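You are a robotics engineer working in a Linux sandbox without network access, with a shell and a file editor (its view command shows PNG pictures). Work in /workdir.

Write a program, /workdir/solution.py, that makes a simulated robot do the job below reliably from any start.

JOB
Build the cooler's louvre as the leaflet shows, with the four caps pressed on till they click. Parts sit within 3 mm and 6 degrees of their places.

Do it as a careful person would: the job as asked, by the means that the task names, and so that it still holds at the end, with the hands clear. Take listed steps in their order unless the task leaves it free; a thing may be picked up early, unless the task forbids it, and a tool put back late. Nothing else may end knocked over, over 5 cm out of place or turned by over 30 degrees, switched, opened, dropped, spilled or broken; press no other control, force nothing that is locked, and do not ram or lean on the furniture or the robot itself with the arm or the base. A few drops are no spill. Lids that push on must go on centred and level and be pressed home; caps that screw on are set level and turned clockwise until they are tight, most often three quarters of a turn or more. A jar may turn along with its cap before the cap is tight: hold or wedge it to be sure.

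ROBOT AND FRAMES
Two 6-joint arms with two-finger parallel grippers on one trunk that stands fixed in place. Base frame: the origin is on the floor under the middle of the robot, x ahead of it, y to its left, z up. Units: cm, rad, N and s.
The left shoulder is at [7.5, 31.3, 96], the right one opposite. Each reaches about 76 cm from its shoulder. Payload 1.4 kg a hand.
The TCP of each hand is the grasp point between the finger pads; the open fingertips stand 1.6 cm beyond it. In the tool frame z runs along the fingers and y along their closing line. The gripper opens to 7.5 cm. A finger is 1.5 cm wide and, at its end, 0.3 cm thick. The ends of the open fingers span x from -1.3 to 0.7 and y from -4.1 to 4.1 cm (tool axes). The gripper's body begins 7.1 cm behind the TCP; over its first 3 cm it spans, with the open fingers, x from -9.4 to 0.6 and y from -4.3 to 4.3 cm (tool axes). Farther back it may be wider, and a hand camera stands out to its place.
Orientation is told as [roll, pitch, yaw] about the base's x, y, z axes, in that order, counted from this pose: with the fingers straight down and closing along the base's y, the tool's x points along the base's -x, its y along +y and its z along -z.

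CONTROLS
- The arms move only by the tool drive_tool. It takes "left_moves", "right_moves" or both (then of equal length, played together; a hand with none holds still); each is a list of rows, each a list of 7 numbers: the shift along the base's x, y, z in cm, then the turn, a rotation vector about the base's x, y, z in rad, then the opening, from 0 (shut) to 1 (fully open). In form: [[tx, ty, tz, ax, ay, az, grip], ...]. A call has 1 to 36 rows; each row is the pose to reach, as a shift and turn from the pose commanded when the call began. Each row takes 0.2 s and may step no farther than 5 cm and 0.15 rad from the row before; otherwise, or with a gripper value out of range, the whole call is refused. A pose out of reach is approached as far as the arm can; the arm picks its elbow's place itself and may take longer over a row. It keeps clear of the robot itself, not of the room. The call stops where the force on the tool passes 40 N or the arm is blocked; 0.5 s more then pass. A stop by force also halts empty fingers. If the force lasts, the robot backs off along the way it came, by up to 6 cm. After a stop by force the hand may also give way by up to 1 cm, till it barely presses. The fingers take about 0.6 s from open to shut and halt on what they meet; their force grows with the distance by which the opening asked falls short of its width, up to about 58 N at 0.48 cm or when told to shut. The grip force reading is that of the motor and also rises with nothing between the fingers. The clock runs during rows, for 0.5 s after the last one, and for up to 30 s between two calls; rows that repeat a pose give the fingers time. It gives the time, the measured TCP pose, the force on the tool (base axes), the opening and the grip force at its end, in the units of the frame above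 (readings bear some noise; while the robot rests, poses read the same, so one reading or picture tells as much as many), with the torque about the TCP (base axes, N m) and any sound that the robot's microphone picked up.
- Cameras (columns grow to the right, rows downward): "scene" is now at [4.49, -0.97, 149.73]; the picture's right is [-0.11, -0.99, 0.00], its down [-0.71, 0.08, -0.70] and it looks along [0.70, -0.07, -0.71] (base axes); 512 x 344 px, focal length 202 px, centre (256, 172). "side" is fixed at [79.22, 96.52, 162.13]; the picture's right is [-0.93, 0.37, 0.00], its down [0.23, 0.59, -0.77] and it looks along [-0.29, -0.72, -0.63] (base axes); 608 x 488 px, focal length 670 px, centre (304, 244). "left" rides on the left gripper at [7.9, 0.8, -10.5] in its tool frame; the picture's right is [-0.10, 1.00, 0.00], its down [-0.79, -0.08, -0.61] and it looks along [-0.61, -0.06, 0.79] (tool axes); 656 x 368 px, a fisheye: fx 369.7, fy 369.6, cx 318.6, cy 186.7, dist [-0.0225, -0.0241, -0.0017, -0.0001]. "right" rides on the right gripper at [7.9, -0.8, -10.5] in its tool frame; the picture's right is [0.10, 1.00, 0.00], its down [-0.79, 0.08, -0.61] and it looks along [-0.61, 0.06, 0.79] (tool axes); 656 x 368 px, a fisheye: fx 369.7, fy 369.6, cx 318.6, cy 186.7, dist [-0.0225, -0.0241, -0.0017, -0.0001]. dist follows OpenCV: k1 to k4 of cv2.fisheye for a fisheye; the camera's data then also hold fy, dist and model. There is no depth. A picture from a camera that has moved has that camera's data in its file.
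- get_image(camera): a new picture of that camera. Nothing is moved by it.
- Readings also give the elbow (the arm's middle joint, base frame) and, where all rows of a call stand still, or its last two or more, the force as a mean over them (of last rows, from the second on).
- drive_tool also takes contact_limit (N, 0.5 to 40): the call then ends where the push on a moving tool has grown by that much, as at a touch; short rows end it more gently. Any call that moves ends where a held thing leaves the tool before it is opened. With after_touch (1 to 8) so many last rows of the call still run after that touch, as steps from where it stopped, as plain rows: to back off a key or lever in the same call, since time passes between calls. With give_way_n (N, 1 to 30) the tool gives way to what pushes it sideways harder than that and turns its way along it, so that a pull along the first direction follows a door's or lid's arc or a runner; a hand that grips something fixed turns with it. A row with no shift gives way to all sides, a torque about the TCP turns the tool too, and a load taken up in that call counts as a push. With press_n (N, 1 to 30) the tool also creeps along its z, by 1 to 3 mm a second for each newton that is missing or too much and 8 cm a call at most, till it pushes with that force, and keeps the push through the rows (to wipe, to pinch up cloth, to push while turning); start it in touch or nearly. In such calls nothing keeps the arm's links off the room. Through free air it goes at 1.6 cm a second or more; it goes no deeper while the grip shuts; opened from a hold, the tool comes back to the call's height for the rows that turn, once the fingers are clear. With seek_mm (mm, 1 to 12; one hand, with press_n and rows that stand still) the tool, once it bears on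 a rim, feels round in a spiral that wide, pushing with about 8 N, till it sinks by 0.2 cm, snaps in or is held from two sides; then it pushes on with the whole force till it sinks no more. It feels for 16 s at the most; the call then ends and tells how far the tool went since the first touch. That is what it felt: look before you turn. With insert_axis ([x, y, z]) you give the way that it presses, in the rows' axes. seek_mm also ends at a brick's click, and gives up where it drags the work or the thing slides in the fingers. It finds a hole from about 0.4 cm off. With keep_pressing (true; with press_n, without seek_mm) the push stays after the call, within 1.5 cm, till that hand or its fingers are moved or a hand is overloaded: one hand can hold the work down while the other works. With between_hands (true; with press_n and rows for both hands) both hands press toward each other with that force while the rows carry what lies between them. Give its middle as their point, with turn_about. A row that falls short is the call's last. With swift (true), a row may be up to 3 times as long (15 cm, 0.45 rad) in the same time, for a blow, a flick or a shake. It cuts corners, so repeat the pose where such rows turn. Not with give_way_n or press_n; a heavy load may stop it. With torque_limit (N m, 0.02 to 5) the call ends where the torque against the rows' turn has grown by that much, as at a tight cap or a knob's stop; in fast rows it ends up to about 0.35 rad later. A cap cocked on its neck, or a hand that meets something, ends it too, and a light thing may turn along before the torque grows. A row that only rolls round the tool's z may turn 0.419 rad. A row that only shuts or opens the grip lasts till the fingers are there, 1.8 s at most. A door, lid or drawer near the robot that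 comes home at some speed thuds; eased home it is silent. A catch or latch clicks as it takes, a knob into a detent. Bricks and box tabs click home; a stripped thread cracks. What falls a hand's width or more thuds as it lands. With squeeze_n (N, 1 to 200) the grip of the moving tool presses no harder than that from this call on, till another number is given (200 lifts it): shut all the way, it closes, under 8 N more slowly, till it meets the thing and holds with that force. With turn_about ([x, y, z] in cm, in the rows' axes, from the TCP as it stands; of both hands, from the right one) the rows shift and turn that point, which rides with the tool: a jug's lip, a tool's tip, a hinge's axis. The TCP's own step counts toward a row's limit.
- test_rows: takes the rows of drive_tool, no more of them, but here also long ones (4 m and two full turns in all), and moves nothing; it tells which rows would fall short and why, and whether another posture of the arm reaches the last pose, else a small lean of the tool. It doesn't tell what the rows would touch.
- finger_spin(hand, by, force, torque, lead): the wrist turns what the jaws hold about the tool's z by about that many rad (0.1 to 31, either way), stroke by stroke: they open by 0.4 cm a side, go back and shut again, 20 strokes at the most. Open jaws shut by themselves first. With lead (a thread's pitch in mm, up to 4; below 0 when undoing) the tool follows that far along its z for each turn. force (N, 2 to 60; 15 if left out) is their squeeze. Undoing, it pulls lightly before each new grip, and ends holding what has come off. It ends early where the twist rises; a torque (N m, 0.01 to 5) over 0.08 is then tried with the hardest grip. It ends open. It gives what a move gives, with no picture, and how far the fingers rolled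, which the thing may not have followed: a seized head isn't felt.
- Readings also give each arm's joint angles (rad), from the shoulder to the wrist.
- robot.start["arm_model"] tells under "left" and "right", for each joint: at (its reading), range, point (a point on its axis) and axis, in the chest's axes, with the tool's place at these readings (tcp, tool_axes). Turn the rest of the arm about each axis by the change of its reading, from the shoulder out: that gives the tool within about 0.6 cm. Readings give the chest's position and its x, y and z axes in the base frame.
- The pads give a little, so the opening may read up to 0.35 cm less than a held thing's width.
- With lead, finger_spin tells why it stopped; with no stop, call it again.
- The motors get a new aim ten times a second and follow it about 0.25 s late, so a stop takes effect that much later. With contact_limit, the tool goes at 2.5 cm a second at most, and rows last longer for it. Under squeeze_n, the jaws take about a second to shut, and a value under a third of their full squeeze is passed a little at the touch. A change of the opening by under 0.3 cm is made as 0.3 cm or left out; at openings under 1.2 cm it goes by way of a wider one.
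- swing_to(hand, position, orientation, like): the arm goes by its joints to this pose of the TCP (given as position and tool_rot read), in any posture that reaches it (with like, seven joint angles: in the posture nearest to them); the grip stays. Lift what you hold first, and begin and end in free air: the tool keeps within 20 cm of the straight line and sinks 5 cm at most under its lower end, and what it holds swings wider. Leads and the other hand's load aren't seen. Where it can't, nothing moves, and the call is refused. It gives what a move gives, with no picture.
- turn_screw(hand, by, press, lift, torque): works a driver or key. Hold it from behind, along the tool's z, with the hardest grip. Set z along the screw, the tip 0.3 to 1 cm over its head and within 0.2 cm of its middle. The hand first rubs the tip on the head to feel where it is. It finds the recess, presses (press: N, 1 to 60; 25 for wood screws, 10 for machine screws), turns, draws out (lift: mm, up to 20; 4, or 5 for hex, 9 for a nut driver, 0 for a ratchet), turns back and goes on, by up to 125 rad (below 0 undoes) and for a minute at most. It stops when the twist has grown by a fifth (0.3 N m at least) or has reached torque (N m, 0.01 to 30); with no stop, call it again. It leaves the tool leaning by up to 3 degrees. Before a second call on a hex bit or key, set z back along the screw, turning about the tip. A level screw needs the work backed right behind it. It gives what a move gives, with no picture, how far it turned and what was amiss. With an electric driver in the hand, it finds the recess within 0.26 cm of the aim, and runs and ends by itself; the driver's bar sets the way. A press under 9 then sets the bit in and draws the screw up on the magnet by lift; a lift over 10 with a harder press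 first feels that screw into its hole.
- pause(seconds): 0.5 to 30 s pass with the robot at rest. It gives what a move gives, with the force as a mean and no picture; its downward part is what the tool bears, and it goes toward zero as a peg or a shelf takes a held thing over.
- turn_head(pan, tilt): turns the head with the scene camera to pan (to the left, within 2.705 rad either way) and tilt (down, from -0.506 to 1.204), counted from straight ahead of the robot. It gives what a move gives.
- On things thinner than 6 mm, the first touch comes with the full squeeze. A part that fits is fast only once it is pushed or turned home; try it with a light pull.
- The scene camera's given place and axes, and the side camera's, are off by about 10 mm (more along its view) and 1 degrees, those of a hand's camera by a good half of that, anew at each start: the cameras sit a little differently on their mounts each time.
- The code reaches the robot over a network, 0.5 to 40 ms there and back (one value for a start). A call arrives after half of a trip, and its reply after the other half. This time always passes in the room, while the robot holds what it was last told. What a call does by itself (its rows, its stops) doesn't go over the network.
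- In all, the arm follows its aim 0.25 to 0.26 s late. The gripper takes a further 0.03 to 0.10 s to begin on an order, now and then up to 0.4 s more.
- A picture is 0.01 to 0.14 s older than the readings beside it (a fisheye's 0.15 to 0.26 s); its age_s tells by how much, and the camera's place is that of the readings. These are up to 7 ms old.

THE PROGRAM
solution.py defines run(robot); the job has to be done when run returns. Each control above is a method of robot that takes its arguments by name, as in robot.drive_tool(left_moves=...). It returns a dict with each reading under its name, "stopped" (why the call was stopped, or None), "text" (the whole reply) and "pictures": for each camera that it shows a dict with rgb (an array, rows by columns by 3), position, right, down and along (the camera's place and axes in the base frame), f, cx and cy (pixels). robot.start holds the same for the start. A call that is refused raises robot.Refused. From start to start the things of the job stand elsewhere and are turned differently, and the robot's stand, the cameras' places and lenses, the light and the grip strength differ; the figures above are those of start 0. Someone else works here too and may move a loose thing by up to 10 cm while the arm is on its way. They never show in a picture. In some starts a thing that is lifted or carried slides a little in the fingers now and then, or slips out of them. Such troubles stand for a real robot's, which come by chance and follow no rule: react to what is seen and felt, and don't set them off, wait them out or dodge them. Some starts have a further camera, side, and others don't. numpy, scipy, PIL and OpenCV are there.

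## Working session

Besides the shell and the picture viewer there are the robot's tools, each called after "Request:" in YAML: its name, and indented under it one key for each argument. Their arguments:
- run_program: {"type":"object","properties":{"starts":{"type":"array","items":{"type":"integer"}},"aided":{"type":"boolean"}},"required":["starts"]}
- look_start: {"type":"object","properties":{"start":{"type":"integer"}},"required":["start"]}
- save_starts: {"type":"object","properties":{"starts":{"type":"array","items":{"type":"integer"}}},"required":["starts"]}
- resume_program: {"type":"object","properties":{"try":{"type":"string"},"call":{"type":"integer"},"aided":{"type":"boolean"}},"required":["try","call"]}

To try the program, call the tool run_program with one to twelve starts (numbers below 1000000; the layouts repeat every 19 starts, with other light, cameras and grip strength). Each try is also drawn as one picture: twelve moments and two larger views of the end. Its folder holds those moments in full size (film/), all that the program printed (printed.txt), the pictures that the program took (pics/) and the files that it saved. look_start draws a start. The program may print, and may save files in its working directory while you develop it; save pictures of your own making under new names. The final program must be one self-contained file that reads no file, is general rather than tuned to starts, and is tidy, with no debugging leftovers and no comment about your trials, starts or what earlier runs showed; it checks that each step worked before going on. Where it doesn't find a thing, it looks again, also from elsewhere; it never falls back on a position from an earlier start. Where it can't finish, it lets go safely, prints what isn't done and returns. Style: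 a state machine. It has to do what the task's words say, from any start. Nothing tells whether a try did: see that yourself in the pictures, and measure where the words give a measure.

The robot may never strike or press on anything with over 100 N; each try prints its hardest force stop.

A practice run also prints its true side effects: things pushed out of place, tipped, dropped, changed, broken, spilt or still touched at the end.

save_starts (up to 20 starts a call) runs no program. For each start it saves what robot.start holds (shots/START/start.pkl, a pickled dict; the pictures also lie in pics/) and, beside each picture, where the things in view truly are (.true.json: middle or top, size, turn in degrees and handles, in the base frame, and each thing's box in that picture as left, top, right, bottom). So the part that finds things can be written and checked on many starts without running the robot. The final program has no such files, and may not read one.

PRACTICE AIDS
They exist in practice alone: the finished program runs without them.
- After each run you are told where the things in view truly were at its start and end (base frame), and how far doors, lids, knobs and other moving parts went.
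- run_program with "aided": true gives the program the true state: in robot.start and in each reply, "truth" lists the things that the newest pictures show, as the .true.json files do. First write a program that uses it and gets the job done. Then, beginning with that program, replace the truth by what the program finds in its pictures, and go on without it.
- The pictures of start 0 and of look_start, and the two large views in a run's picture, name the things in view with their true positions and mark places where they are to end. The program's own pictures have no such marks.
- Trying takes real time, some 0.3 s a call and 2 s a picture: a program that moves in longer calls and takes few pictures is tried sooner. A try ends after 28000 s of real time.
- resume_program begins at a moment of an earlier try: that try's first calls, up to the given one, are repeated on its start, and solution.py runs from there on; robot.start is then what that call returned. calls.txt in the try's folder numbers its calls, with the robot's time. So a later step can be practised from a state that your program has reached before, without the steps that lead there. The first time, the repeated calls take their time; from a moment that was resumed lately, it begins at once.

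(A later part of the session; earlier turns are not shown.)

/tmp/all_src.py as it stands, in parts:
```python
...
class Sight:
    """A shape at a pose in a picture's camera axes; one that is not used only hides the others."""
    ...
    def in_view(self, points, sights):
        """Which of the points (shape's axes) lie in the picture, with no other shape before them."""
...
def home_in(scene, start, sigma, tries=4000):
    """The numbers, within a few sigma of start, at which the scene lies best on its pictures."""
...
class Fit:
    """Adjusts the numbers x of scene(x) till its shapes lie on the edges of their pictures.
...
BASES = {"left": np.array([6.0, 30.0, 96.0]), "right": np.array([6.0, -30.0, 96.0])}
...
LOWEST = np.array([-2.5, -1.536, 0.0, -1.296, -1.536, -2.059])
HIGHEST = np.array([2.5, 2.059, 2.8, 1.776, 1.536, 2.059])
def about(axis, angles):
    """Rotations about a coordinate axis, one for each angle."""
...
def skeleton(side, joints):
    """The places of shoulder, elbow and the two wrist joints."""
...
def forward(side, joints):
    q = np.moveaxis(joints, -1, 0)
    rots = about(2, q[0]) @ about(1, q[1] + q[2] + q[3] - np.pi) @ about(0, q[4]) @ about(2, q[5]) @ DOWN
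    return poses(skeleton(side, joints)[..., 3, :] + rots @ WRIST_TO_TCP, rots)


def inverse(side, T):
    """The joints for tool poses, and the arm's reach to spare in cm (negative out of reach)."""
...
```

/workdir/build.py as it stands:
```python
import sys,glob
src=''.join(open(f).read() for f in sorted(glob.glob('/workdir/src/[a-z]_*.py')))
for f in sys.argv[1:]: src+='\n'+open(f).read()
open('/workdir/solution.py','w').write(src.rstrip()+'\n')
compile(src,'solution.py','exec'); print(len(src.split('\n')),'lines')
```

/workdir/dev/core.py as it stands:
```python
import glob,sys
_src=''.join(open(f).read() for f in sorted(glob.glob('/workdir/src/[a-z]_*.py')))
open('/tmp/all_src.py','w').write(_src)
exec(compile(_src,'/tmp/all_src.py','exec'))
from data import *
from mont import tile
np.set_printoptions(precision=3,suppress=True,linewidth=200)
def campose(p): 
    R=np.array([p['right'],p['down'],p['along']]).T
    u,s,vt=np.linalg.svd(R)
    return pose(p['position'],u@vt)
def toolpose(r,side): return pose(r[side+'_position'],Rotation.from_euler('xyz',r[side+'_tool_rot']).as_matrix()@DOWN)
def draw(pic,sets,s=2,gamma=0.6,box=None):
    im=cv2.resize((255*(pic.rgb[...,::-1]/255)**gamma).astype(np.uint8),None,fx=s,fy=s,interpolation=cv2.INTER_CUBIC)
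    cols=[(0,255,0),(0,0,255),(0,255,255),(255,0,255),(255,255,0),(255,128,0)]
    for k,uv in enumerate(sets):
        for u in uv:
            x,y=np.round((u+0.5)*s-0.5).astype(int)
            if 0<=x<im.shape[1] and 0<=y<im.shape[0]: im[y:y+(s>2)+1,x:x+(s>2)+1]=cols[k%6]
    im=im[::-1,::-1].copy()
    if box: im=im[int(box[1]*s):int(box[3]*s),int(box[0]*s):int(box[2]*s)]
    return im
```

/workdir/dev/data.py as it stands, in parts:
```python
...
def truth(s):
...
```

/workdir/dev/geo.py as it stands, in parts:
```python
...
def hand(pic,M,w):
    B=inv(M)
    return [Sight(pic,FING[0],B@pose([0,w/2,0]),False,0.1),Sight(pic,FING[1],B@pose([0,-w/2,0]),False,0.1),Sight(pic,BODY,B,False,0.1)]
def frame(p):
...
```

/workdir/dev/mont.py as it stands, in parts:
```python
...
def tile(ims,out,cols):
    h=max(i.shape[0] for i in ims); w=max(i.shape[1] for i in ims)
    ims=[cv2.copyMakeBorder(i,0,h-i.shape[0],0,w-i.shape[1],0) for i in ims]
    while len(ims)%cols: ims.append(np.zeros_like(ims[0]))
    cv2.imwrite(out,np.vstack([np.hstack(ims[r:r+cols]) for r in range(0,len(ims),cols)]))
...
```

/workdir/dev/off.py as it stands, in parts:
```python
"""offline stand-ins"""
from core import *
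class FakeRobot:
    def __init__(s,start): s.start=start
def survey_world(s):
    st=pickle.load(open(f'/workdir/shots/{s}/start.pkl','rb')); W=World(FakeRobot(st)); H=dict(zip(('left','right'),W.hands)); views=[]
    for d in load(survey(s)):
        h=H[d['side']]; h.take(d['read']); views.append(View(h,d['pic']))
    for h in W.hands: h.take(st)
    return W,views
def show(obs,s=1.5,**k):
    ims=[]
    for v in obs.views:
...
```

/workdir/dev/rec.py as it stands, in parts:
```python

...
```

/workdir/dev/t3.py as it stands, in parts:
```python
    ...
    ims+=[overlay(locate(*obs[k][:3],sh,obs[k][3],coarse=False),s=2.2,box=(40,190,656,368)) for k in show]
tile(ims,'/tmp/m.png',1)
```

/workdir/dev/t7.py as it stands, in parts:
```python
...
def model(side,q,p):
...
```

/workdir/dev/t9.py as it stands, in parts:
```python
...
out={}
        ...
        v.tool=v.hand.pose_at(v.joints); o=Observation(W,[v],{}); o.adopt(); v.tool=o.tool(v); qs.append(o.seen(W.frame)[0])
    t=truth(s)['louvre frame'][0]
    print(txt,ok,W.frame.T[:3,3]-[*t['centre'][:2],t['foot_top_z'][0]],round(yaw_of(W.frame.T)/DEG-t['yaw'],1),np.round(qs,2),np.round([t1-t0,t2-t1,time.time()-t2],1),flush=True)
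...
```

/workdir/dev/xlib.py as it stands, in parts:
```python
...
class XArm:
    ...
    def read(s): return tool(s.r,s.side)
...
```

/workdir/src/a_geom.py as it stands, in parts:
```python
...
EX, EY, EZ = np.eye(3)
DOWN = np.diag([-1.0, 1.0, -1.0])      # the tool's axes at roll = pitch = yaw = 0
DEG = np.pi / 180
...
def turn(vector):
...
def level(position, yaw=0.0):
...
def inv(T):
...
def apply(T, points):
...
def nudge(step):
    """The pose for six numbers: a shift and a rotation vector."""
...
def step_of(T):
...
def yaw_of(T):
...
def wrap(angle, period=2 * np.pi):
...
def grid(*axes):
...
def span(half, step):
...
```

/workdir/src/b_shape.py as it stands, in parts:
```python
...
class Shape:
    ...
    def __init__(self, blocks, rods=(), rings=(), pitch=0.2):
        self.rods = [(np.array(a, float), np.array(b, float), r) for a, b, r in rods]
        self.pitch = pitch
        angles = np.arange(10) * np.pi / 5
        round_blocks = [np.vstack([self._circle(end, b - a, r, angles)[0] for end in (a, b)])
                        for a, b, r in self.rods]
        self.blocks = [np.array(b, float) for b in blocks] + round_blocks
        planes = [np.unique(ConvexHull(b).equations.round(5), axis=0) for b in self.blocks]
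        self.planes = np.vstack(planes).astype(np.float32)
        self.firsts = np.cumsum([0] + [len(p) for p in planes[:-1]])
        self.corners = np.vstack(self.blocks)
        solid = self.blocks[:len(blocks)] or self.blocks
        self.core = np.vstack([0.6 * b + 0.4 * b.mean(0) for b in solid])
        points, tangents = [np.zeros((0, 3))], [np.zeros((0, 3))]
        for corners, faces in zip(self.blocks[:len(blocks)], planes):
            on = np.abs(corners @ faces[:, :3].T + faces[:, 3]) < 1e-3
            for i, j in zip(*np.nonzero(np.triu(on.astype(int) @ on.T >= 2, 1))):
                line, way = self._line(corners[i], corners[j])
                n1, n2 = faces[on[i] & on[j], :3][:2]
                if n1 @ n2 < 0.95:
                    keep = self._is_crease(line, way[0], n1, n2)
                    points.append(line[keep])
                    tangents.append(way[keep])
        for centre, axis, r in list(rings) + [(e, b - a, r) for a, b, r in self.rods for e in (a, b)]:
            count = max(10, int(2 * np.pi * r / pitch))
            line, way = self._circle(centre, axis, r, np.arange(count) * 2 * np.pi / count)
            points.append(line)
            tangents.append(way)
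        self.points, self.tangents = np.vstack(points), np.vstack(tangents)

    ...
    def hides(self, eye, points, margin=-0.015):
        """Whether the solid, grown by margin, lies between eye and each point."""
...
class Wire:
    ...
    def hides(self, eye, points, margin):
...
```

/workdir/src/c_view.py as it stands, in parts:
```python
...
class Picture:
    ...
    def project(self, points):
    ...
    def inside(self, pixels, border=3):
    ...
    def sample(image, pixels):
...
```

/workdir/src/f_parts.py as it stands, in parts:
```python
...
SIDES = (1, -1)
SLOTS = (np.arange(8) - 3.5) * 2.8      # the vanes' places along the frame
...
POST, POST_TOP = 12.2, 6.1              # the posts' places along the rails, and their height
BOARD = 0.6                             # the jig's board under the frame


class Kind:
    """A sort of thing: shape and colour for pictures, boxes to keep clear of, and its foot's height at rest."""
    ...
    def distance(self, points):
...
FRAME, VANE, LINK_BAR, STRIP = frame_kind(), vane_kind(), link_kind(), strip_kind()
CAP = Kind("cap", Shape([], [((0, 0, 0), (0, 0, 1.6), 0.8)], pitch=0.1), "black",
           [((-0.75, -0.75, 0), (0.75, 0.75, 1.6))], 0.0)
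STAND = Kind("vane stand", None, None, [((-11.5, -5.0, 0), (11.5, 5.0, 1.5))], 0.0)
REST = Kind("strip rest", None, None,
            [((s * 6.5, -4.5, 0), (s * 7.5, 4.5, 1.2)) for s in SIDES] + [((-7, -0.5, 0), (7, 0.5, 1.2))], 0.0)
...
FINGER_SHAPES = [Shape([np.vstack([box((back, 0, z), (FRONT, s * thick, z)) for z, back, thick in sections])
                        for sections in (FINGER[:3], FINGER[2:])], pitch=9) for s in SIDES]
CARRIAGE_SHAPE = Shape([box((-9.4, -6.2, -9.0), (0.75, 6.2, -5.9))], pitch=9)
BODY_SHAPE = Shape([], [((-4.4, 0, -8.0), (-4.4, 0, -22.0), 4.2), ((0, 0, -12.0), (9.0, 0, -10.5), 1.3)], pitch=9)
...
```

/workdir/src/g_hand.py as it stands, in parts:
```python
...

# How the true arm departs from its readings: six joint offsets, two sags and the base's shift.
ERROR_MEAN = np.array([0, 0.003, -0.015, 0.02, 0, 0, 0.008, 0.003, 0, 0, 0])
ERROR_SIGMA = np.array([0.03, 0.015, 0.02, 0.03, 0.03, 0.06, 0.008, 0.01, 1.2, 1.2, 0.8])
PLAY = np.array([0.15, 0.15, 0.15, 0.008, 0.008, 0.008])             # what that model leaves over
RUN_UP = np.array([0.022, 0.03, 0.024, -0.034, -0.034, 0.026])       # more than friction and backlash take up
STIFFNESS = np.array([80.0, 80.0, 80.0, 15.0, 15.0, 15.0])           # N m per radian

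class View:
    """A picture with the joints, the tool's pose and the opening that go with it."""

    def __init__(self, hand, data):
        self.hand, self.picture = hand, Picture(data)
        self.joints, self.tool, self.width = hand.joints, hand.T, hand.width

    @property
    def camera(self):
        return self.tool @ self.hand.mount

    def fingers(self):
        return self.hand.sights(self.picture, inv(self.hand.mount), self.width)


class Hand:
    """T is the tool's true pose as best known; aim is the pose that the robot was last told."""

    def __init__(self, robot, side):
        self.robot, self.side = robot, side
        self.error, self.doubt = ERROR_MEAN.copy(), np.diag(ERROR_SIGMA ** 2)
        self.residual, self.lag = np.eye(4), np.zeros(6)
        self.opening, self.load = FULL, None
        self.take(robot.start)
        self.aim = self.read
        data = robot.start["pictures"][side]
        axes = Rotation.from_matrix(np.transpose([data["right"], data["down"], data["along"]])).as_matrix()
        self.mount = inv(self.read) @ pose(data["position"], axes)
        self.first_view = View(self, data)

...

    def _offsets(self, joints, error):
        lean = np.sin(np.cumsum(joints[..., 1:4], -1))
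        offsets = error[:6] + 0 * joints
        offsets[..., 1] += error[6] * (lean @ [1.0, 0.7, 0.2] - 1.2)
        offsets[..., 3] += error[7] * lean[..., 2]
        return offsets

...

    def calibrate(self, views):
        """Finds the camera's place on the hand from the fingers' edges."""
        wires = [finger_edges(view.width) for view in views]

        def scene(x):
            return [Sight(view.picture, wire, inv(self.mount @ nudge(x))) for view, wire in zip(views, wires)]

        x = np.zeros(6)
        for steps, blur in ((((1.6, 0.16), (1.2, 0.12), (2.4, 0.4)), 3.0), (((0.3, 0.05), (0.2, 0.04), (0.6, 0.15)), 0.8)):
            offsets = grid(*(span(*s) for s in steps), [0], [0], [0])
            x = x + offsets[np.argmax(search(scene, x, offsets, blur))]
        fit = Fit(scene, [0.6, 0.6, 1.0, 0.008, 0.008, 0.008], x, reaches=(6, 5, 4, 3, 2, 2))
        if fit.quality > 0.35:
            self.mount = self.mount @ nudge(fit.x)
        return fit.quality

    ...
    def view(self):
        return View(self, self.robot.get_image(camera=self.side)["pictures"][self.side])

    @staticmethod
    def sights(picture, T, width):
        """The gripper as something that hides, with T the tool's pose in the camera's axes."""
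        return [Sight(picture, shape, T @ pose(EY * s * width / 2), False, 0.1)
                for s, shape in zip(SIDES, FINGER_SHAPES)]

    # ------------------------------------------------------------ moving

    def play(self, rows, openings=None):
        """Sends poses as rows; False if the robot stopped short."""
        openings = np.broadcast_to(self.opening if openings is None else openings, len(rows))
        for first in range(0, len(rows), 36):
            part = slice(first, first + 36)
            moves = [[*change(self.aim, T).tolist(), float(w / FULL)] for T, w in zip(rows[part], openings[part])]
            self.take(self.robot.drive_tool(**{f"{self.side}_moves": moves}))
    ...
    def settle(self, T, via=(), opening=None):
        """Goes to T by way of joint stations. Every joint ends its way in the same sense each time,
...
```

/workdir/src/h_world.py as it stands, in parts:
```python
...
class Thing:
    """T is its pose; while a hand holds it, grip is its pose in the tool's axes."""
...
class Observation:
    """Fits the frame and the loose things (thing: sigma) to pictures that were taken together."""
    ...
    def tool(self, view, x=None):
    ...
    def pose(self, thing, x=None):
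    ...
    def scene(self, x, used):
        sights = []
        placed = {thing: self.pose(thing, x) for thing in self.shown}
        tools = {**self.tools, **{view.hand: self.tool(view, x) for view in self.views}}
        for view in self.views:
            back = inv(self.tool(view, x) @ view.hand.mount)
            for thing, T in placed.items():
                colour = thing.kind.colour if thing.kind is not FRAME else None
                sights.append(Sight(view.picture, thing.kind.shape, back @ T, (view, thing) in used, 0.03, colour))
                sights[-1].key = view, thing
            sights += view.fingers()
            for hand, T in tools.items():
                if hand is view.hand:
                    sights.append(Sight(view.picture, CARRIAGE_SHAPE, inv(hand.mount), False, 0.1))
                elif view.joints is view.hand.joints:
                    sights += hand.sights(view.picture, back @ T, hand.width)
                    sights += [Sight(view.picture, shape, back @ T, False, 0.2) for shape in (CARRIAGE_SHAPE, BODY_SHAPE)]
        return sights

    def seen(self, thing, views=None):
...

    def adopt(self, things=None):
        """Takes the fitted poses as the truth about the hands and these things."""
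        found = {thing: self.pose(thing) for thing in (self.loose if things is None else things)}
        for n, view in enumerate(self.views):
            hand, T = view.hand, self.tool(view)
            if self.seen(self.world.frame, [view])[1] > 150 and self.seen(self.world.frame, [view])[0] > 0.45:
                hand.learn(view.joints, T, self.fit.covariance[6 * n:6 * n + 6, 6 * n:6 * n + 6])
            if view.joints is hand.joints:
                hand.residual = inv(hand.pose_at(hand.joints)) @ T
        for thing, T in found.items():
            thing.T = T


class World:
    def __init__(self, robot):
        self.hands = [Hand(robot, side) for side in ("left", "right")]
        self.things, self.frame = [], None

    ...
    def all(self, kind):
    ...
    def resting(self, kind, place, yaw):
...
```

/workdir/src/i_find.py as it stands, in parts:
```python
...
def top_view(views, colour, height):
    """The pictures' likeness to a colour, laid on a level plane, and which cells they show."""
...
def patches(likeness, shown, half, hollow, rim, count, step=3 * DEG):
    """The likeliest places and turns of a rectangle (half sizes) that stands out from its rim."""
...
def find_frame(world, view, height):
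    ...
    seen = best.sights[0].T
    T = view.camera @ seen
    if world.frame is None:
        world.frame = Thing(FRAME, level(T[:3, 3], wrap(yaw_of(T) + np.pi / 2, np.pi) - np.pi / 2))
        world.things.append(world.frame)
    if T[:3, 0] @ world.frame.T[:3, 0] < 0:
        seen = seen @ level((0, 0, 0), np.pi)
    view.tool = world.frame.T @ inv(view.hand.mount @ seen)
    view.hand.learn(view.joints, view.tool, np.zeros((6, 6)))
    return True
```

```bash
cd /workdir; sed -i 's/self.blocks = \[np.array(b, float) for b in blocks\] + round_blocks/self.blocks = [np.unique(np.array(b, float), axis=0) for b in blocks] + round_blocks/' src/b_shape.py
cd dev; export OMP_NUM_THREADS=1 OPENBLAS_NUM_THREADS=1; (python3 t9.py 0 1 2 3 4 5 6 7 8 9 > /tmp/a.txt 2>&1 & sleep 1; python3 t9.py 10 11 12 13 14 15 16 17 18 >/tmp/b.txt 2>&1; wait); tail -n 12 /tmp/a.txt /tmp/b.txt
```

```text
==> /tmp/a.txt <==
0 cal 0.94 0.01 cal 0.95 0.01 [True, True] [-0.607  0.017 -0.53 ] 2.0 [0.8  0.72 0.78 0.78 0.76 0.85 0.82 0.84] [0.7 2.7 1. ]
1 cal 0.92 0.00 cal 0.93 0.02 [True, False] [-0.983  0.597 -0.589] 2.2 [0.67 0.7  0.75 0.78 0.79 0.76 0.76 0.81] [0.5 2.6 1. ]
2 cal 0.89 0.01 cal 0.95 0.01 [True, True] [ 0.707 -1.353  0.965] 1.1 [0.81 0.82 0.83 0.79 0.79 0.81 0.78 0.74] [0.6 2.2 1. ]
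3 cal 0.92 0.00 cal 0.91 0.02 [True, True] [-0.767  0.202 -0.882] 0.4 [0.88 0.75 0.74 0.79 0.72 0.85 0.8  0.84] [0.6 2.4 1. ]
4 cal 0.83 0.01 cal 0.94 0.01 [True, True] [-0.297 -3.219  0.374] -4.4 [0.65 0.65 0.8  0.76 0.76 0.8  0.76 0.76] [0.5 2.1 1. ]
5 cal 0.96 0.02 cal 0.92 0.01 [False, True] [-0.661  1.162 -0.355] 2.9 [0.36 0.81 0.82 0.77 0.84 0.44 0.57 0.62] [0.5 2.5 1. ]
6 cal 0.90 0.01 cal 0.97 0.01 [True, True] [ 0.849 -2.396  1.474] -1.4 [0.85 0.86 0.84 0.81 0.8  0.82 0.82 0.81] [0.5 2.6 1. ]
7 cal 0.89 0.01 cal 0.96 0.01 [False, True] [-0.728  1.472 -0.259] 3.6 [0.46 0.66 0.79 0.76 0.78 0.44 0.66 0.66] [0.5 2.7 1. ]
8 cal 0.96 0.02 cal 0.94 0.01 [True, True] [-1.869  3.064 -1.364] 2.4 [0.85 0.82 0.84 0.81 0.82 0.81 0.81 0.84] [0.5 2.  1. ]
9 cal 0.94 0.01 cal 0.94 0.00 [True, True] [-0.972  2.125 -0.928] 4.3 [0.65 0.65 0.74 0.75 0.75 0.83 0.8  0.85] [0.5 2.1 1. ]

==> /tmp/b.txt <==
10 cal 0.92 0.02 cal 0.95 0.02 [True, True] [-1.686  0.478 -2.036] -0.8 [0.85 0.7  0.78 0.76 0.76 0.82 0.79 0.78] [0.7 2.1 1. ]
11 cal 0.81 0.02 cal 0.94 0.01 [True, True] [ 0.506 -1.618  0.691] -4.0 [0.7  0.56 0.67 0.72 0.71 0.78 0.78 0.79] [0.5 2.3 1. ]
12 cal 0.87 0.00 cal 0.92 0.02 [False, True] [-0.363  0.356 -0.191] 0.2 [0.81 0.77 0.75 0.79 0.77 0.79 0.79 0.77] [0.6 3.  1.1]
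13 cal 0.92 0.01 cal 0.95 0.01 [True, False] [-0.247  0.932 -0.585] 0.6 [0.76 0.77 0.84 0.82 0.82 0.76 0.77 0.76] [0.5 2.6 1. ]
14 cal 0.88 0.01 cal 0.92 0.01 [True, True] [-0.515  0.311 -0.644] 0.2 [0.71 0.8  0.8  0.77 0.8  0.75 0.75 0.68] [0.6 2.1 1. ]
15 cal 0.91 0.00 cal 0.94 0.01 [False, True] [ 0.282 -0.739 -0.232] 0.5 [0.84 0.79 0.76 0.76 0.77 0.85 0.79 0.83] [0.5 2.5 1. ]
16 cal 0.92 0.01 cal 0.94 0.01 [True, True] [-0.687  1.37  -1.192] 1.9 [0.65 0.81 0.81 0.76 0.78 0.78 0.77 0.74] [0.6 2.5 1. ]
17 cal 0.92 0.01 cal 0.97 0.01 [True, True] [ 0.356 -0.2    0.145] 0.1 [0.84 0.81 0.81 0.79 0.8  0.8  0.78 0.81] [0.5 2.6 1. ]
18 cal 0.87 0.01 cal 0.93 0.03 [True, True] [-0.801 -0.756 -0.937] -1.4 [0.74 0.84 0.83 0.83 0.83 0.76 0.76 0.71] [0.5 2.3 1. ]
```

```bash
cd /workdir; python3 - <<'E'
p='src/g_hand.py'; s=open(p).read()
s=s.replace('''# How the true arm departs from its readings: six joint offsets, two sags and the base's shift.
ERROR_MEAN = np.array([0, 0.003, -0.015, 0.02, 0, 0, 0.008, 0.003, 0, 0, 0])
ERROR_SIGMA = np.array([0.03, 0.015, 0.02, 0.03, 0.03, 0.06, 0.008, 0.01, 1.2, 1.2, 0.8])
PLAY = np.array([0.15, 0.15, 0.15, 0.008, 0.008, 0.008])             # what that model leaves over
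''','')
s=s.replace('''class View:''','''class ArmModel:
    """How the true arms depart from their readings, learnt from sightings of the frame.

    For each arm: six joint offsets, two sags and a shift; for both: the trunk's shift and turn."""

    MEAN = [0, 0.003, -0.015, 0.02, 0, 0, 0.008, 0.003, 0, 0, 0]
    SIGMA = [0.015, 0.012, 0.02, 0.03, 0.03, 0.06, 0.008, 0.01, 0.25, 0.25, 0.25]
    PLAY = np.array([0.15, 0.15, 0.15, 0.008, 0.008, 0.008])         # what the model leaves over

    def __init__(self):
        self.x = np.r_[self.MEAN, self.MEAN, np.zeros(4)]
        self.doubt = np.diag(np.r_[self.SIGMA, self.SIGMA, 4, 4, 2, 0.06] ** 2)

    @staticmethod
    def _terms(side, joints, x):
        own = x[:11] if side == "left" else x[11:22]
        lean = np.sin(np.cumsum(joints[..., 1:4], -1))
        offsets = own[:6] + 0 * joints
        offsets[..., 1] += own[6] * (lean @ [1.0, 0.7, 0.2] - 1.2)
        offsets[..., 3] += own[7] * lean[..., 2]
        return offsets, level(x[22:25] + own[8:], x[25])

    def pose_at(self, side, joints, x=None):
        """The tool's true poses for these readings of the joints."""
        offsets, trunk = self._terms(side, joints, self.x if x is None else x)
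        return trunk @ forward(side, joints + offsets)

    def bones(self, side, joints):
        offsets, trunk = self._terms(side, joints, self.x)
        return apply(trunk, skeleton(side, joints + offsets))

    def joints_for(self, side, T):
        """The joints' readings for true poses, and the room to spare in cm (negative out of reach)."""
        joints, spare = inverse(side, inv(self._terms(side, np.zeros(6), self.x)[1]) @ T)
        joints = joints - self._terms(side, joints, self.x)[0]
        room = np.minimum(joints - LOWEST, HIGHEST - joints)[..., [0, 1, 3, 4, 5]].min(-1)
        return joints, np.minimum(spare, 25 * (room - 0.04))

    def learn(self, side, joints, T, covariance):
        """Takes in that the tool truly stood at T at these readings."""
        x = self.x
        for _ in range(2):
            back = inv(self.pose_at(side, joints, x))
            rates = np.array([step_of(back @ self.pose_at(side, joints, x + 1e-5 * e)) for e in np.eye(len(x))]).T / 1e-5
            spread = rates @ self.doubt @ rates.T + covariance + np.diag(self.PLAY ** 2)
            gain = self.doubt @ rates.T @ np.linalg.inv(spread)
            x = self.x + gain @ (step_of(back @ T) + rates @ (x - self.x))
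        self.x = x
        self.doubt += np.diag((0.02 * np.r_[self.SIGMA, self.SIGMA, np.zeros(4)]) ** 2) - gain @ rates @ self.doubt


class View:''')
s=s.replace('''    def __init__(self, robot, side):
        self.robot, self.side = robot, side
        self.error, self.doubt = ERROR_MEAN.copy(), np.diag(ERROR_SIGMA ** 2)
''','''    def __init__(self, robot, side, model):
        self.robot, self.side, self.model = robot, side, model
''')
a=s.index('    def _offsets(self'); b=s.index('    def calibrate')
s=s[:a]+'''    def pose_at(self, joints):
        return self.model.pose_at(self.side, joints)

    def joints_for(self, T):
        return self.model.joints_for(self.side, T)

    @property
    def T(self):
        return self.pose_at(self.joints) @ self.residual

'''+s[b:]
open(p,'w').write(s)
p='src/h_world.py'; s=open(p).read()
s=s.replace("hand.learn(view.joints,","hand.model.learn(hand.side, view.joints,")
s=s.replace('''        self.hands = [Hand(robot, side) for side in ("left", "right")]''','''        model = ArmModel()
        self.hands = [Hand(robot, side, model) for side in ("left", "right")]''')
open(p,'w').write(s)
p='src/i_find.py'; s=open(p).read()
s=s.replace("view.hand.learn(view.joints,","view.hand.model.learn(view.hand.side, view.joints,")
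open(p,'w').write(s)
E
cd dev; cat > t10.py <<'E'
from off import *
ims=[]
for s,k in((5,6),(7,6),(12,6),(15,6),(1,3),(13,3)):
    W,V=survey_world(s)
    for h in W.hands: h.calibrate([h.first_view]+[v for v in V if v.hand is h][:2])
    f,sh=top_view([V[k]],'grey',76.5); t=truth(s)['louvre frame'][0]
    print(s,t['centre'],t['yaw'],[(round(float(a),2),b.round(),round(c/DEG)) for a,b,c in patches(f,sh,(13.4,8.4),2.2,(1.2,3.0),3)])
    ims.append(cv2.resize(np.uint8(np.dstack([f*sh*255,f*sh*255,f*sh*255+60*(1-sh)]))[::-1,::-1][:,80:320],None,fx=2,fy=2))
tile(ims,'/tmp/m.png',3)
E
python3 t10.py
```

```text
5 [46.0, -6.3, 76.7] -51.0 [(0.46, array([64.,  1.]), 33), (0.41, array([84., 56.]), 9), (0.4, array([ 83., -62.]), 12)]
7 [57.5, -2.8, 78.6] -92.0 [(0.68, array([29., 30.]), 87), (0.68, array([ 62., -10.]), 177), (0.63, array([28., 25.]), 87)]
12 [54.3, -1.8, 78.1] -94.0 [(0.59, array([61., -9.]), 3), (0.57, array([ 23., -25.]), 93), (0.5, array([ 24., -31.]), 93)]
15 [56.2, -1.5, 78.6] -93.0 [(0.71, array([28., 34.]), 87), (0.67, array([28., 29.]), 87), (0.66, array([29., 39.]), 87)]
1 [52.5, 11.5, 78.3] -85.0 [(0.63, array([ 25., -35.]), 93), (0.63, array([ 24., -23.]), 93), (0.62, array([ 25., -28.]), 93)]
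13 [55.2, 4.8, 77.6] -88.0 [(0.75, array([56., 11.]), 87), (0.68, array([ 26., -33.]), 93), (0.64, array([ 26., -29.]), 93)]
```

View /tmp/m.png

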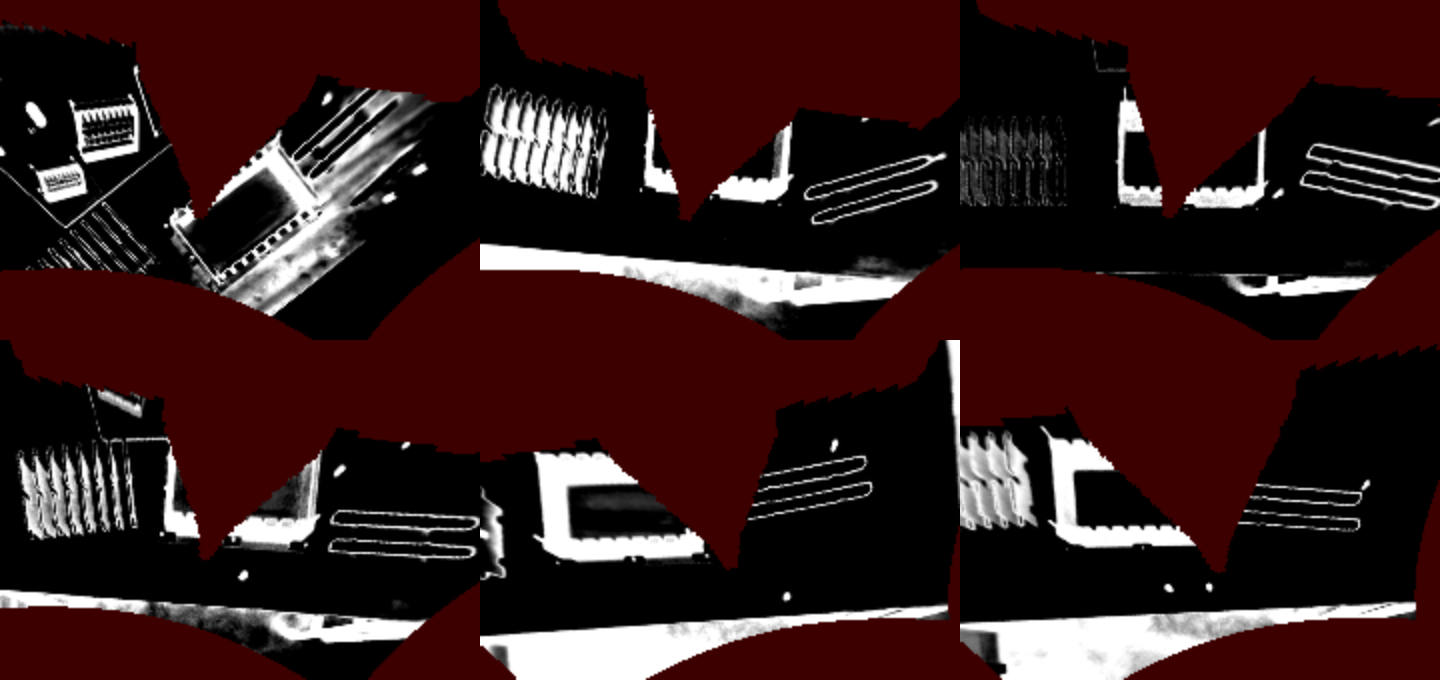

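```bash
cd /workdir; python3 - <<'E'
p='src/g_hand.py'; s=open(p).read()
s=s.replace('''    def fingers(self):
        return self.hand.sights(self.picture, inv(self.hand.mount), self.width)
''','''    def gripper(self):
        """The camera's own gripper, as things that hide."""
        return gripper_sights(self.picture, inv(self.hand.mount), self.width)

    def free(self, pixels):
        """Whether pixels lie in the picture and beside the gripper."""
        if self._free is None:
            size = self.picture.size
            rays = 30 * self.picture.rays(grid(np.arange(2, size[1], 4), np.arange(2, size[0], 4))[:, ::-1])
            self._free = np.float32(~np.any([s.hides(rays, 0.2) for s in self.gripper()], 0)).reshape(size[::-1] // 4)
        return (self.picture.sample(self._free, (pixels - 2) / 4) > 0.99) & self.picture.inside(pixels)
''')
s=s.replace('''hand.joints, hand.T, hand.width
''','''hand.joints, hand.T, hand.width
        self._free = None
''')
a=s.index('    @staticmethod\n    def sights'); b=s.index('    # ------------------------------------------------------------ moving')
s=s[:a]+s[b:]
s=s.replace('''class View:''','''def gripper_sights(picture, T, width):
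    """A gripper as things that hide, with T the tool's pose in the camera's axes."""
    fingers = [Sight(picture, shape, T @ pose(EY * s * width / 2), False, 0.1) for s, shape in zip(SIDES, FINGER_SHAPES)]
    return fingers + [Sight(picture, CARRIAGE_SHAPE, T, False, 0.1)]


class View:''')
open(p,'w').write(s)
p='src/h_world.py'; s=open(p).read()
a=s.index('            sights += view.fingers()'); b=s.index('        return sights\n')
s=s[:a]+'''            sights += view.gripper()
            other = self.world.other(view.hand)
            if view.joints is view.hand.joints:
                sights += gripper_sights(view.picture, back @ tools[other], other.width)
                sights.append(Sight(view.picture, BODY_SHAPE, back @ tools[other], False, 0.2))
'''+s[b:]
open(p,'w').write(s)
E
cat > src/i_find.py <<'E'
# ---------------------------------------------------------------- finding things on the table

CELL = 0.4
MAP_X, MAP_Y = np.arange(22, 88, CELL), np.arange(-80, 76, CELL)
ROUGH = np.array([0.8, 0.8, 0.25, 0.01, 0.01, 0.04])


def top_view(views, colour, height):
    """The pictures' likeness to a colour, laid on a level plane, and which cells they show."""
    cells = grid(MAP_X, MAP_Y, [height]).reshape(len(MAP_X), len(MAP_Y), 3)
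    total, weight = np.zeros((2,) + cells.shape[:2], np.float32)
    for view in views:
        seen = apply(inv(view.camera), cells)
        pixels = view.picture.project(seen)
        shown = (view.free(pixels) & (seen[..., 2] > 1)) * (30 / np.linalg.norm(seen, axis=-1)) ** 3
        total += shown * view.picture.sample(view.picture.likeness(colour), pixels)
        weight += shown
    return total / np.maximum(weight, 1e-6), np.float32(weight > 0.03)


def patches(views, colour, height, half, count, wall=99.0, rim=(1.0, 2.4), step=3 * DEG):
    """The likeliest places and turns of a rectangle (half sizes) that stands out from a rim around it."""
    likeness, shown = top_view(views, colour, height)
    steps = span(np.hypot(*half) + rim[1], CELL)
    yaws, scores = np.arange(0, np.pi, step), []
    for yaw in yaws:
        out = (np.abs(grid(steps, steps) @ turn(EZ * yaw)[:2, :2]) - half).max(1).reshape(len(steps), -1)
        apart = np.maximum(out, -out - wall)
        means = []
        for mask, slack in ((apart <= 0, 0.5), ((apart > rim[0]) & (apart < rim[1]), 0.05)):
            value, share = (cv2.filter2D(m, -1, np.float32(mask / mask.sum()), borderType=cv2.BORDER_CONSTANT)
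                            for m in (likeness * shown, shown))
            means.append(value * (1 + slack) / (share + slack))
        scores.append(means[0] - means[1])
    best, which = np.max(scores, 0), np.argmax(scores, 0)
    peaks = np.argwhere((best == ndimage.maximum_filter(best, 7)) & (best > 0.15))
    peaks = peaks[np.argsort(-best[tuple(peaks.T)])[:count]]
    return [(np.array([MAP_X[i], MAP_Y[j]]), yaws[which[i, j]]) for i, j in peaks]


def best_views(world, views, kind, T, count):
    """The views that show most of a thing there, and largest."""
    def worth(view):
        seen = apply(inv(view.camera) @ T, kind.skin)
        free = view.free(view.picture.project(seen)) & (seen[:, 2] > 1)
        for thing in world.things:
            if thing.kind.shape and thing.kind is not kind and free.any():
                free[free] = ~Sight(view.picture, thing.kind.shape, inv(view.camera) @ thing.T).hides(seen[free])
        return free.mean() ** 2 / np.linalg.norm(seen.mean(0))

    worths = np.array([worth(view) for view in views])
    return [views[n] for n in np.argsort(-worths)[:count] if worths[n] > 0.3 * worths.max()]


def match(view, kind, members, guess, sigma, tries):
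    """Fits a rigid group of things of one kind to a picture; gives the fit and the group's pose."""
    hidden = view.gripper()

    def scene(x):
        T = inv(view.camera) @ guess @ nudge(x)
        return [Sight(view.picture, kind.shape, T @ member) for member in members] + hidden

    fit = Fit(scene, 2 * sigma, home_in(scene, np.zeros(6), sigma, tries), reaches=(8, 6, 5, 4, 3, 2, 2, 1.5))
    return fit, guess @ nudge(fit.x)


def find_frame(world, views):
    """Looks for the frame in one hand's pictures, and sets that arm's model by it."""
    height = world.table if world.frame else TABLE_GUESS
    sigma = np.array([1.2, 1.2, 1.0, 0.04, 0.04, 0.04])
    for place, yaw in patches(views, "grey", height + 2.5, (13.4, 8.6), 6, wall=2.6, rim=(1.2, 3.0)):
        guess = level([*place, height + BOARD], yaw)
        for view in best_views(world, views, FRAME, guess, 2):
            fit, T = match(view, FRAME, [np.eye(4)], guess, sigma, 20000)
            if fit.count[0] < 300 or fit.quality < 0.58:
                continue
            if world.frame is None:
                world.frame = Thing(FRAME, level(T[:3, 3], wrap(yaw_of(T) + np.pi / 2, np.pi) - np.pi / 2))
                world.things.append(world.frame)
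            if T[:3, 0] @ world.frame.T[:3, 0] < 0:
                T = T @ HALF_TURN
            view.hand.model.learn(view.hand.side, view.joints, world.frame.T @ inv(T) @ view.tool, np.zeros((6, 6)))
            return True
    return False


def anchor(world, views):
    """Sets each picture's place by the frame where it shows, else by the arm's model."""
    for view in views:
        view.tool = view.hand.pose_at(view.joints)
        seen = Observation(world, [view], {})
        seen.adopt()
        view.tool = seen.tool(view)


def find_vanes(world, views, slots):
    """The pose of the stand, which holds vanes at those of its slots; None if it is not seen."""
    members = [pose([SLOTS[k], 0, 0]) for k in slots]
    middle, half = SLOTS[slots].mean(), (np.ptp(SLOTS[slots]) / 2 + 1.0, 7.0)
    sigma = np.array([1.4, 0.8, 0.25, 0.01, 0.01, 0.09])
    best, found = 0.42, None
    for place, yaw in patches(views, "white", world.table + 2.5, half, 4, rim=(1.5, 4.0), step=6 * DEG):
        for extra in (0, 90, 15, -15, 30, -30, 50, -50, 70, -70):
            guess = world.resting(VANE, place, yaw + extra * DEG) @ pose([-middle, 0, 0])
            for view in best_views(world, views, STAND, guess, 1):
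                fit, T = match(view, VANE, members, guess, sigma, 6000)
                again = [match(view, VANE, members, T @ pose([s * 2.8, 0, 0]), sigma / 8, 300) for s in SIDES]
                for fit, T in [(fit, T)] + again * int(fit.quality > 0.35):
                    if fit.quality > best and fit.count.sum() > 80 * len(slots):
                        best, found = fit.quality, world.resting(STAND, T[:3, 3], yaw_of(T))
            if best > 0.55:
                return found
    return found


def find_loose(world, views, kind, count, near=None):
    """Up to count things of a kind that stand on the table and are not yet known, the nearest to `near` first."""
    if kind is CAP:
        places = [p for view in views for p in patches([view], "black", world.table + 0.8, (0.7, 0.7), 12, step=4)]
    else:
        middle = world.table + kind.foot + 1.0
        places = patches(views, kind.colour, middle, (kind.hull[-1, 0], 0.9), count + 4)
    found, tried = [], []
    for place, yaw in places:
        thing = Thing(kind, world.resting(kind, place, yaw))
        if any(np.linalg.norm(place - p) < 0.8 for p in tried) or not plausible(world, thing, found):
            continue
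        tried.append(place)
        chosen = best_views(world, views, kind, thing.T, 3 if kind is CAP else 2)
        if not chosen:
            continue
        seen = Observation(world, chosen, {thing: ROUGH}, anchored=False, wide=0.4)
        T = seen.pose(thing)
        thing.T = world.resting(kind, T[:3, 3], yaw_of(T))
        quality, points = seen.seen(thing)
        if quality > 0.45 and points > 25 and seen.colour(thing) > 0.5 and plausible(world, thing, found):
            thing.quality = quality
            found.append(thing)
            if kind is CAP and seen.colour(thing, "wood", 2.2) < 0.35:
                found.pop()
    if near is not None:
        return sorted(found, key=lambda thing: np.linalg.norm(thing.T[:2, 3] - near[:2]))[:count]
    return sorted(found, key=lambda thing: -thing.quality)[:count]


def plausible(world, thing, others):
    """Whether a thing would be within the arms' range and in nothing else."""
    middle = apply(thing.T, thing.kind.hull.mean(0)[None])
    if min(np.linalg.norm(middle[0, :2] - base[:2]) for base in BASES.values()) > 80:
        return False
    return all(other.kind.distance(apply(inv(other.T), middle))[0] > 0.35
               for other in world.things + others if other.kind is not REST)


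E
python3 - <<'E'
p='/workdir/src/h_world.py'; s=open(p).read()
s=s.replace('''    def adopt(self''','''    def colour(self, thing, colour=None, scale=1.0):
        """How well the thing's inside (scaled about its middle) shows its colour, or another one."""
        middle = thing.kind.shape.core.mean(0)
        core = middle + (thing.kind.shape.core - middle) * scale * (1 if scale == 1 else 1.7)
        values = [[]]
        for sight in self.fit.sights:
            if getattr(sight, "key", (0, 0))[1] is thing:
                points = core[sight.in_view(core, self.fit.sights)]
                if len(points):
                    values.append(sight.picture.sample(sight.picture.likeness(colour or thing.kind.colour), sight.pixels(points)))
        values = np.concatenate(values)
        return values.mean() if len(values) else 0.0

    def adopt(self''')
open(p,'w').write(s)
p='/workdir/src/f_parts.py'; s=open(p).read()
s=s.replace('''under the frame
''','''under the frame
TABLE_GUESS = 74.0                      # where the search for the frame begins
HALF_TURN = level((0, 0, 0), np.pi)
''')
open(p,'w').write(s)
E
cat > dev/x3.py <<'E'
def lookout(hand, heading, radius, height, tilt):
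    s = -1 if hand.side == "left" else 1
    R = about(2, s * heading * DEG)
    return pose(BASES[hand.side] * [1, 1, 0] + R @ [radius, 0, height], R @ about(1, -tilt * DEG) @ DOWN)
LOOKOUTS=[(-20,42,102,25),(-5,27,99,0),(15,44,102,27),(28,34,103,12),(45,30,99,0),(28,52,95,20),(-40,34,103,12),(-5,50,95,20)]
def run(robot):
    W=World(robot)
    for h in W.hands:
        for L in LOOKOUTS:
            T=lookout(h,*L)
            if not h.settle(T,opening=0.0): print(h.side,L,h.joints_for(T),h.reply['stopped'])
            h.view()
        h.settle(lookout(h,-25,27,99,0))
E
python3 build.py dev/x3.py dev/rec.py; cd dev; python3 - <<'E'
from core import *
exec(open('x3.py').read())
m=ArmModel()
class H: side='right'
for L in LOOKOUTS: print(m.joints_for('right',lookout(H,*L)))
E
```

```text
1135 lines
(array([-0.349,  0.349,  1.041,  1.307, -0.   , -0.   ]), np.float64(6.645812328742387))
(array([-0.087,  0.159,  1.388,  1.589, -0.   , -0.   ]), np.float64(3.6730871153668416))
(array([ 0.262,  0.398,  0.981,  1.282, -0.   ,  0.   ]), np.float64(5.90059607442614))
(array([ 0.489,  0.259,  1.09 ,  1.577, -0.   , -0.   ]), np.float64(3.9727655251232905))
(array([ 0.785,  0.276,  1.243,  1.616, -0.   , -0.   ]), np.float64(3.004385943670435))
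(array([ 0.489,  1.006,  0.204,  1.57 , -0.   , -0.   ]), np.float64(0.2311969755458918))
(array([-0.698,  0.259,  1.09 ,  1.577,  0.   ,  0.   ]), np.float64(3.9727655251232794))
(array([-0.087,  0.808,  0.575,  1.398,  0.   ,  0.   ]), np.float64(2.009923606803504))
```

```bash
cd /workdir; sed -i 's/(28,52,95,20)/(28,51,94,24)/' dev/x3.py; python3 build.py dev/x3.py dev/rec.py
```

```text
1135 lines
```

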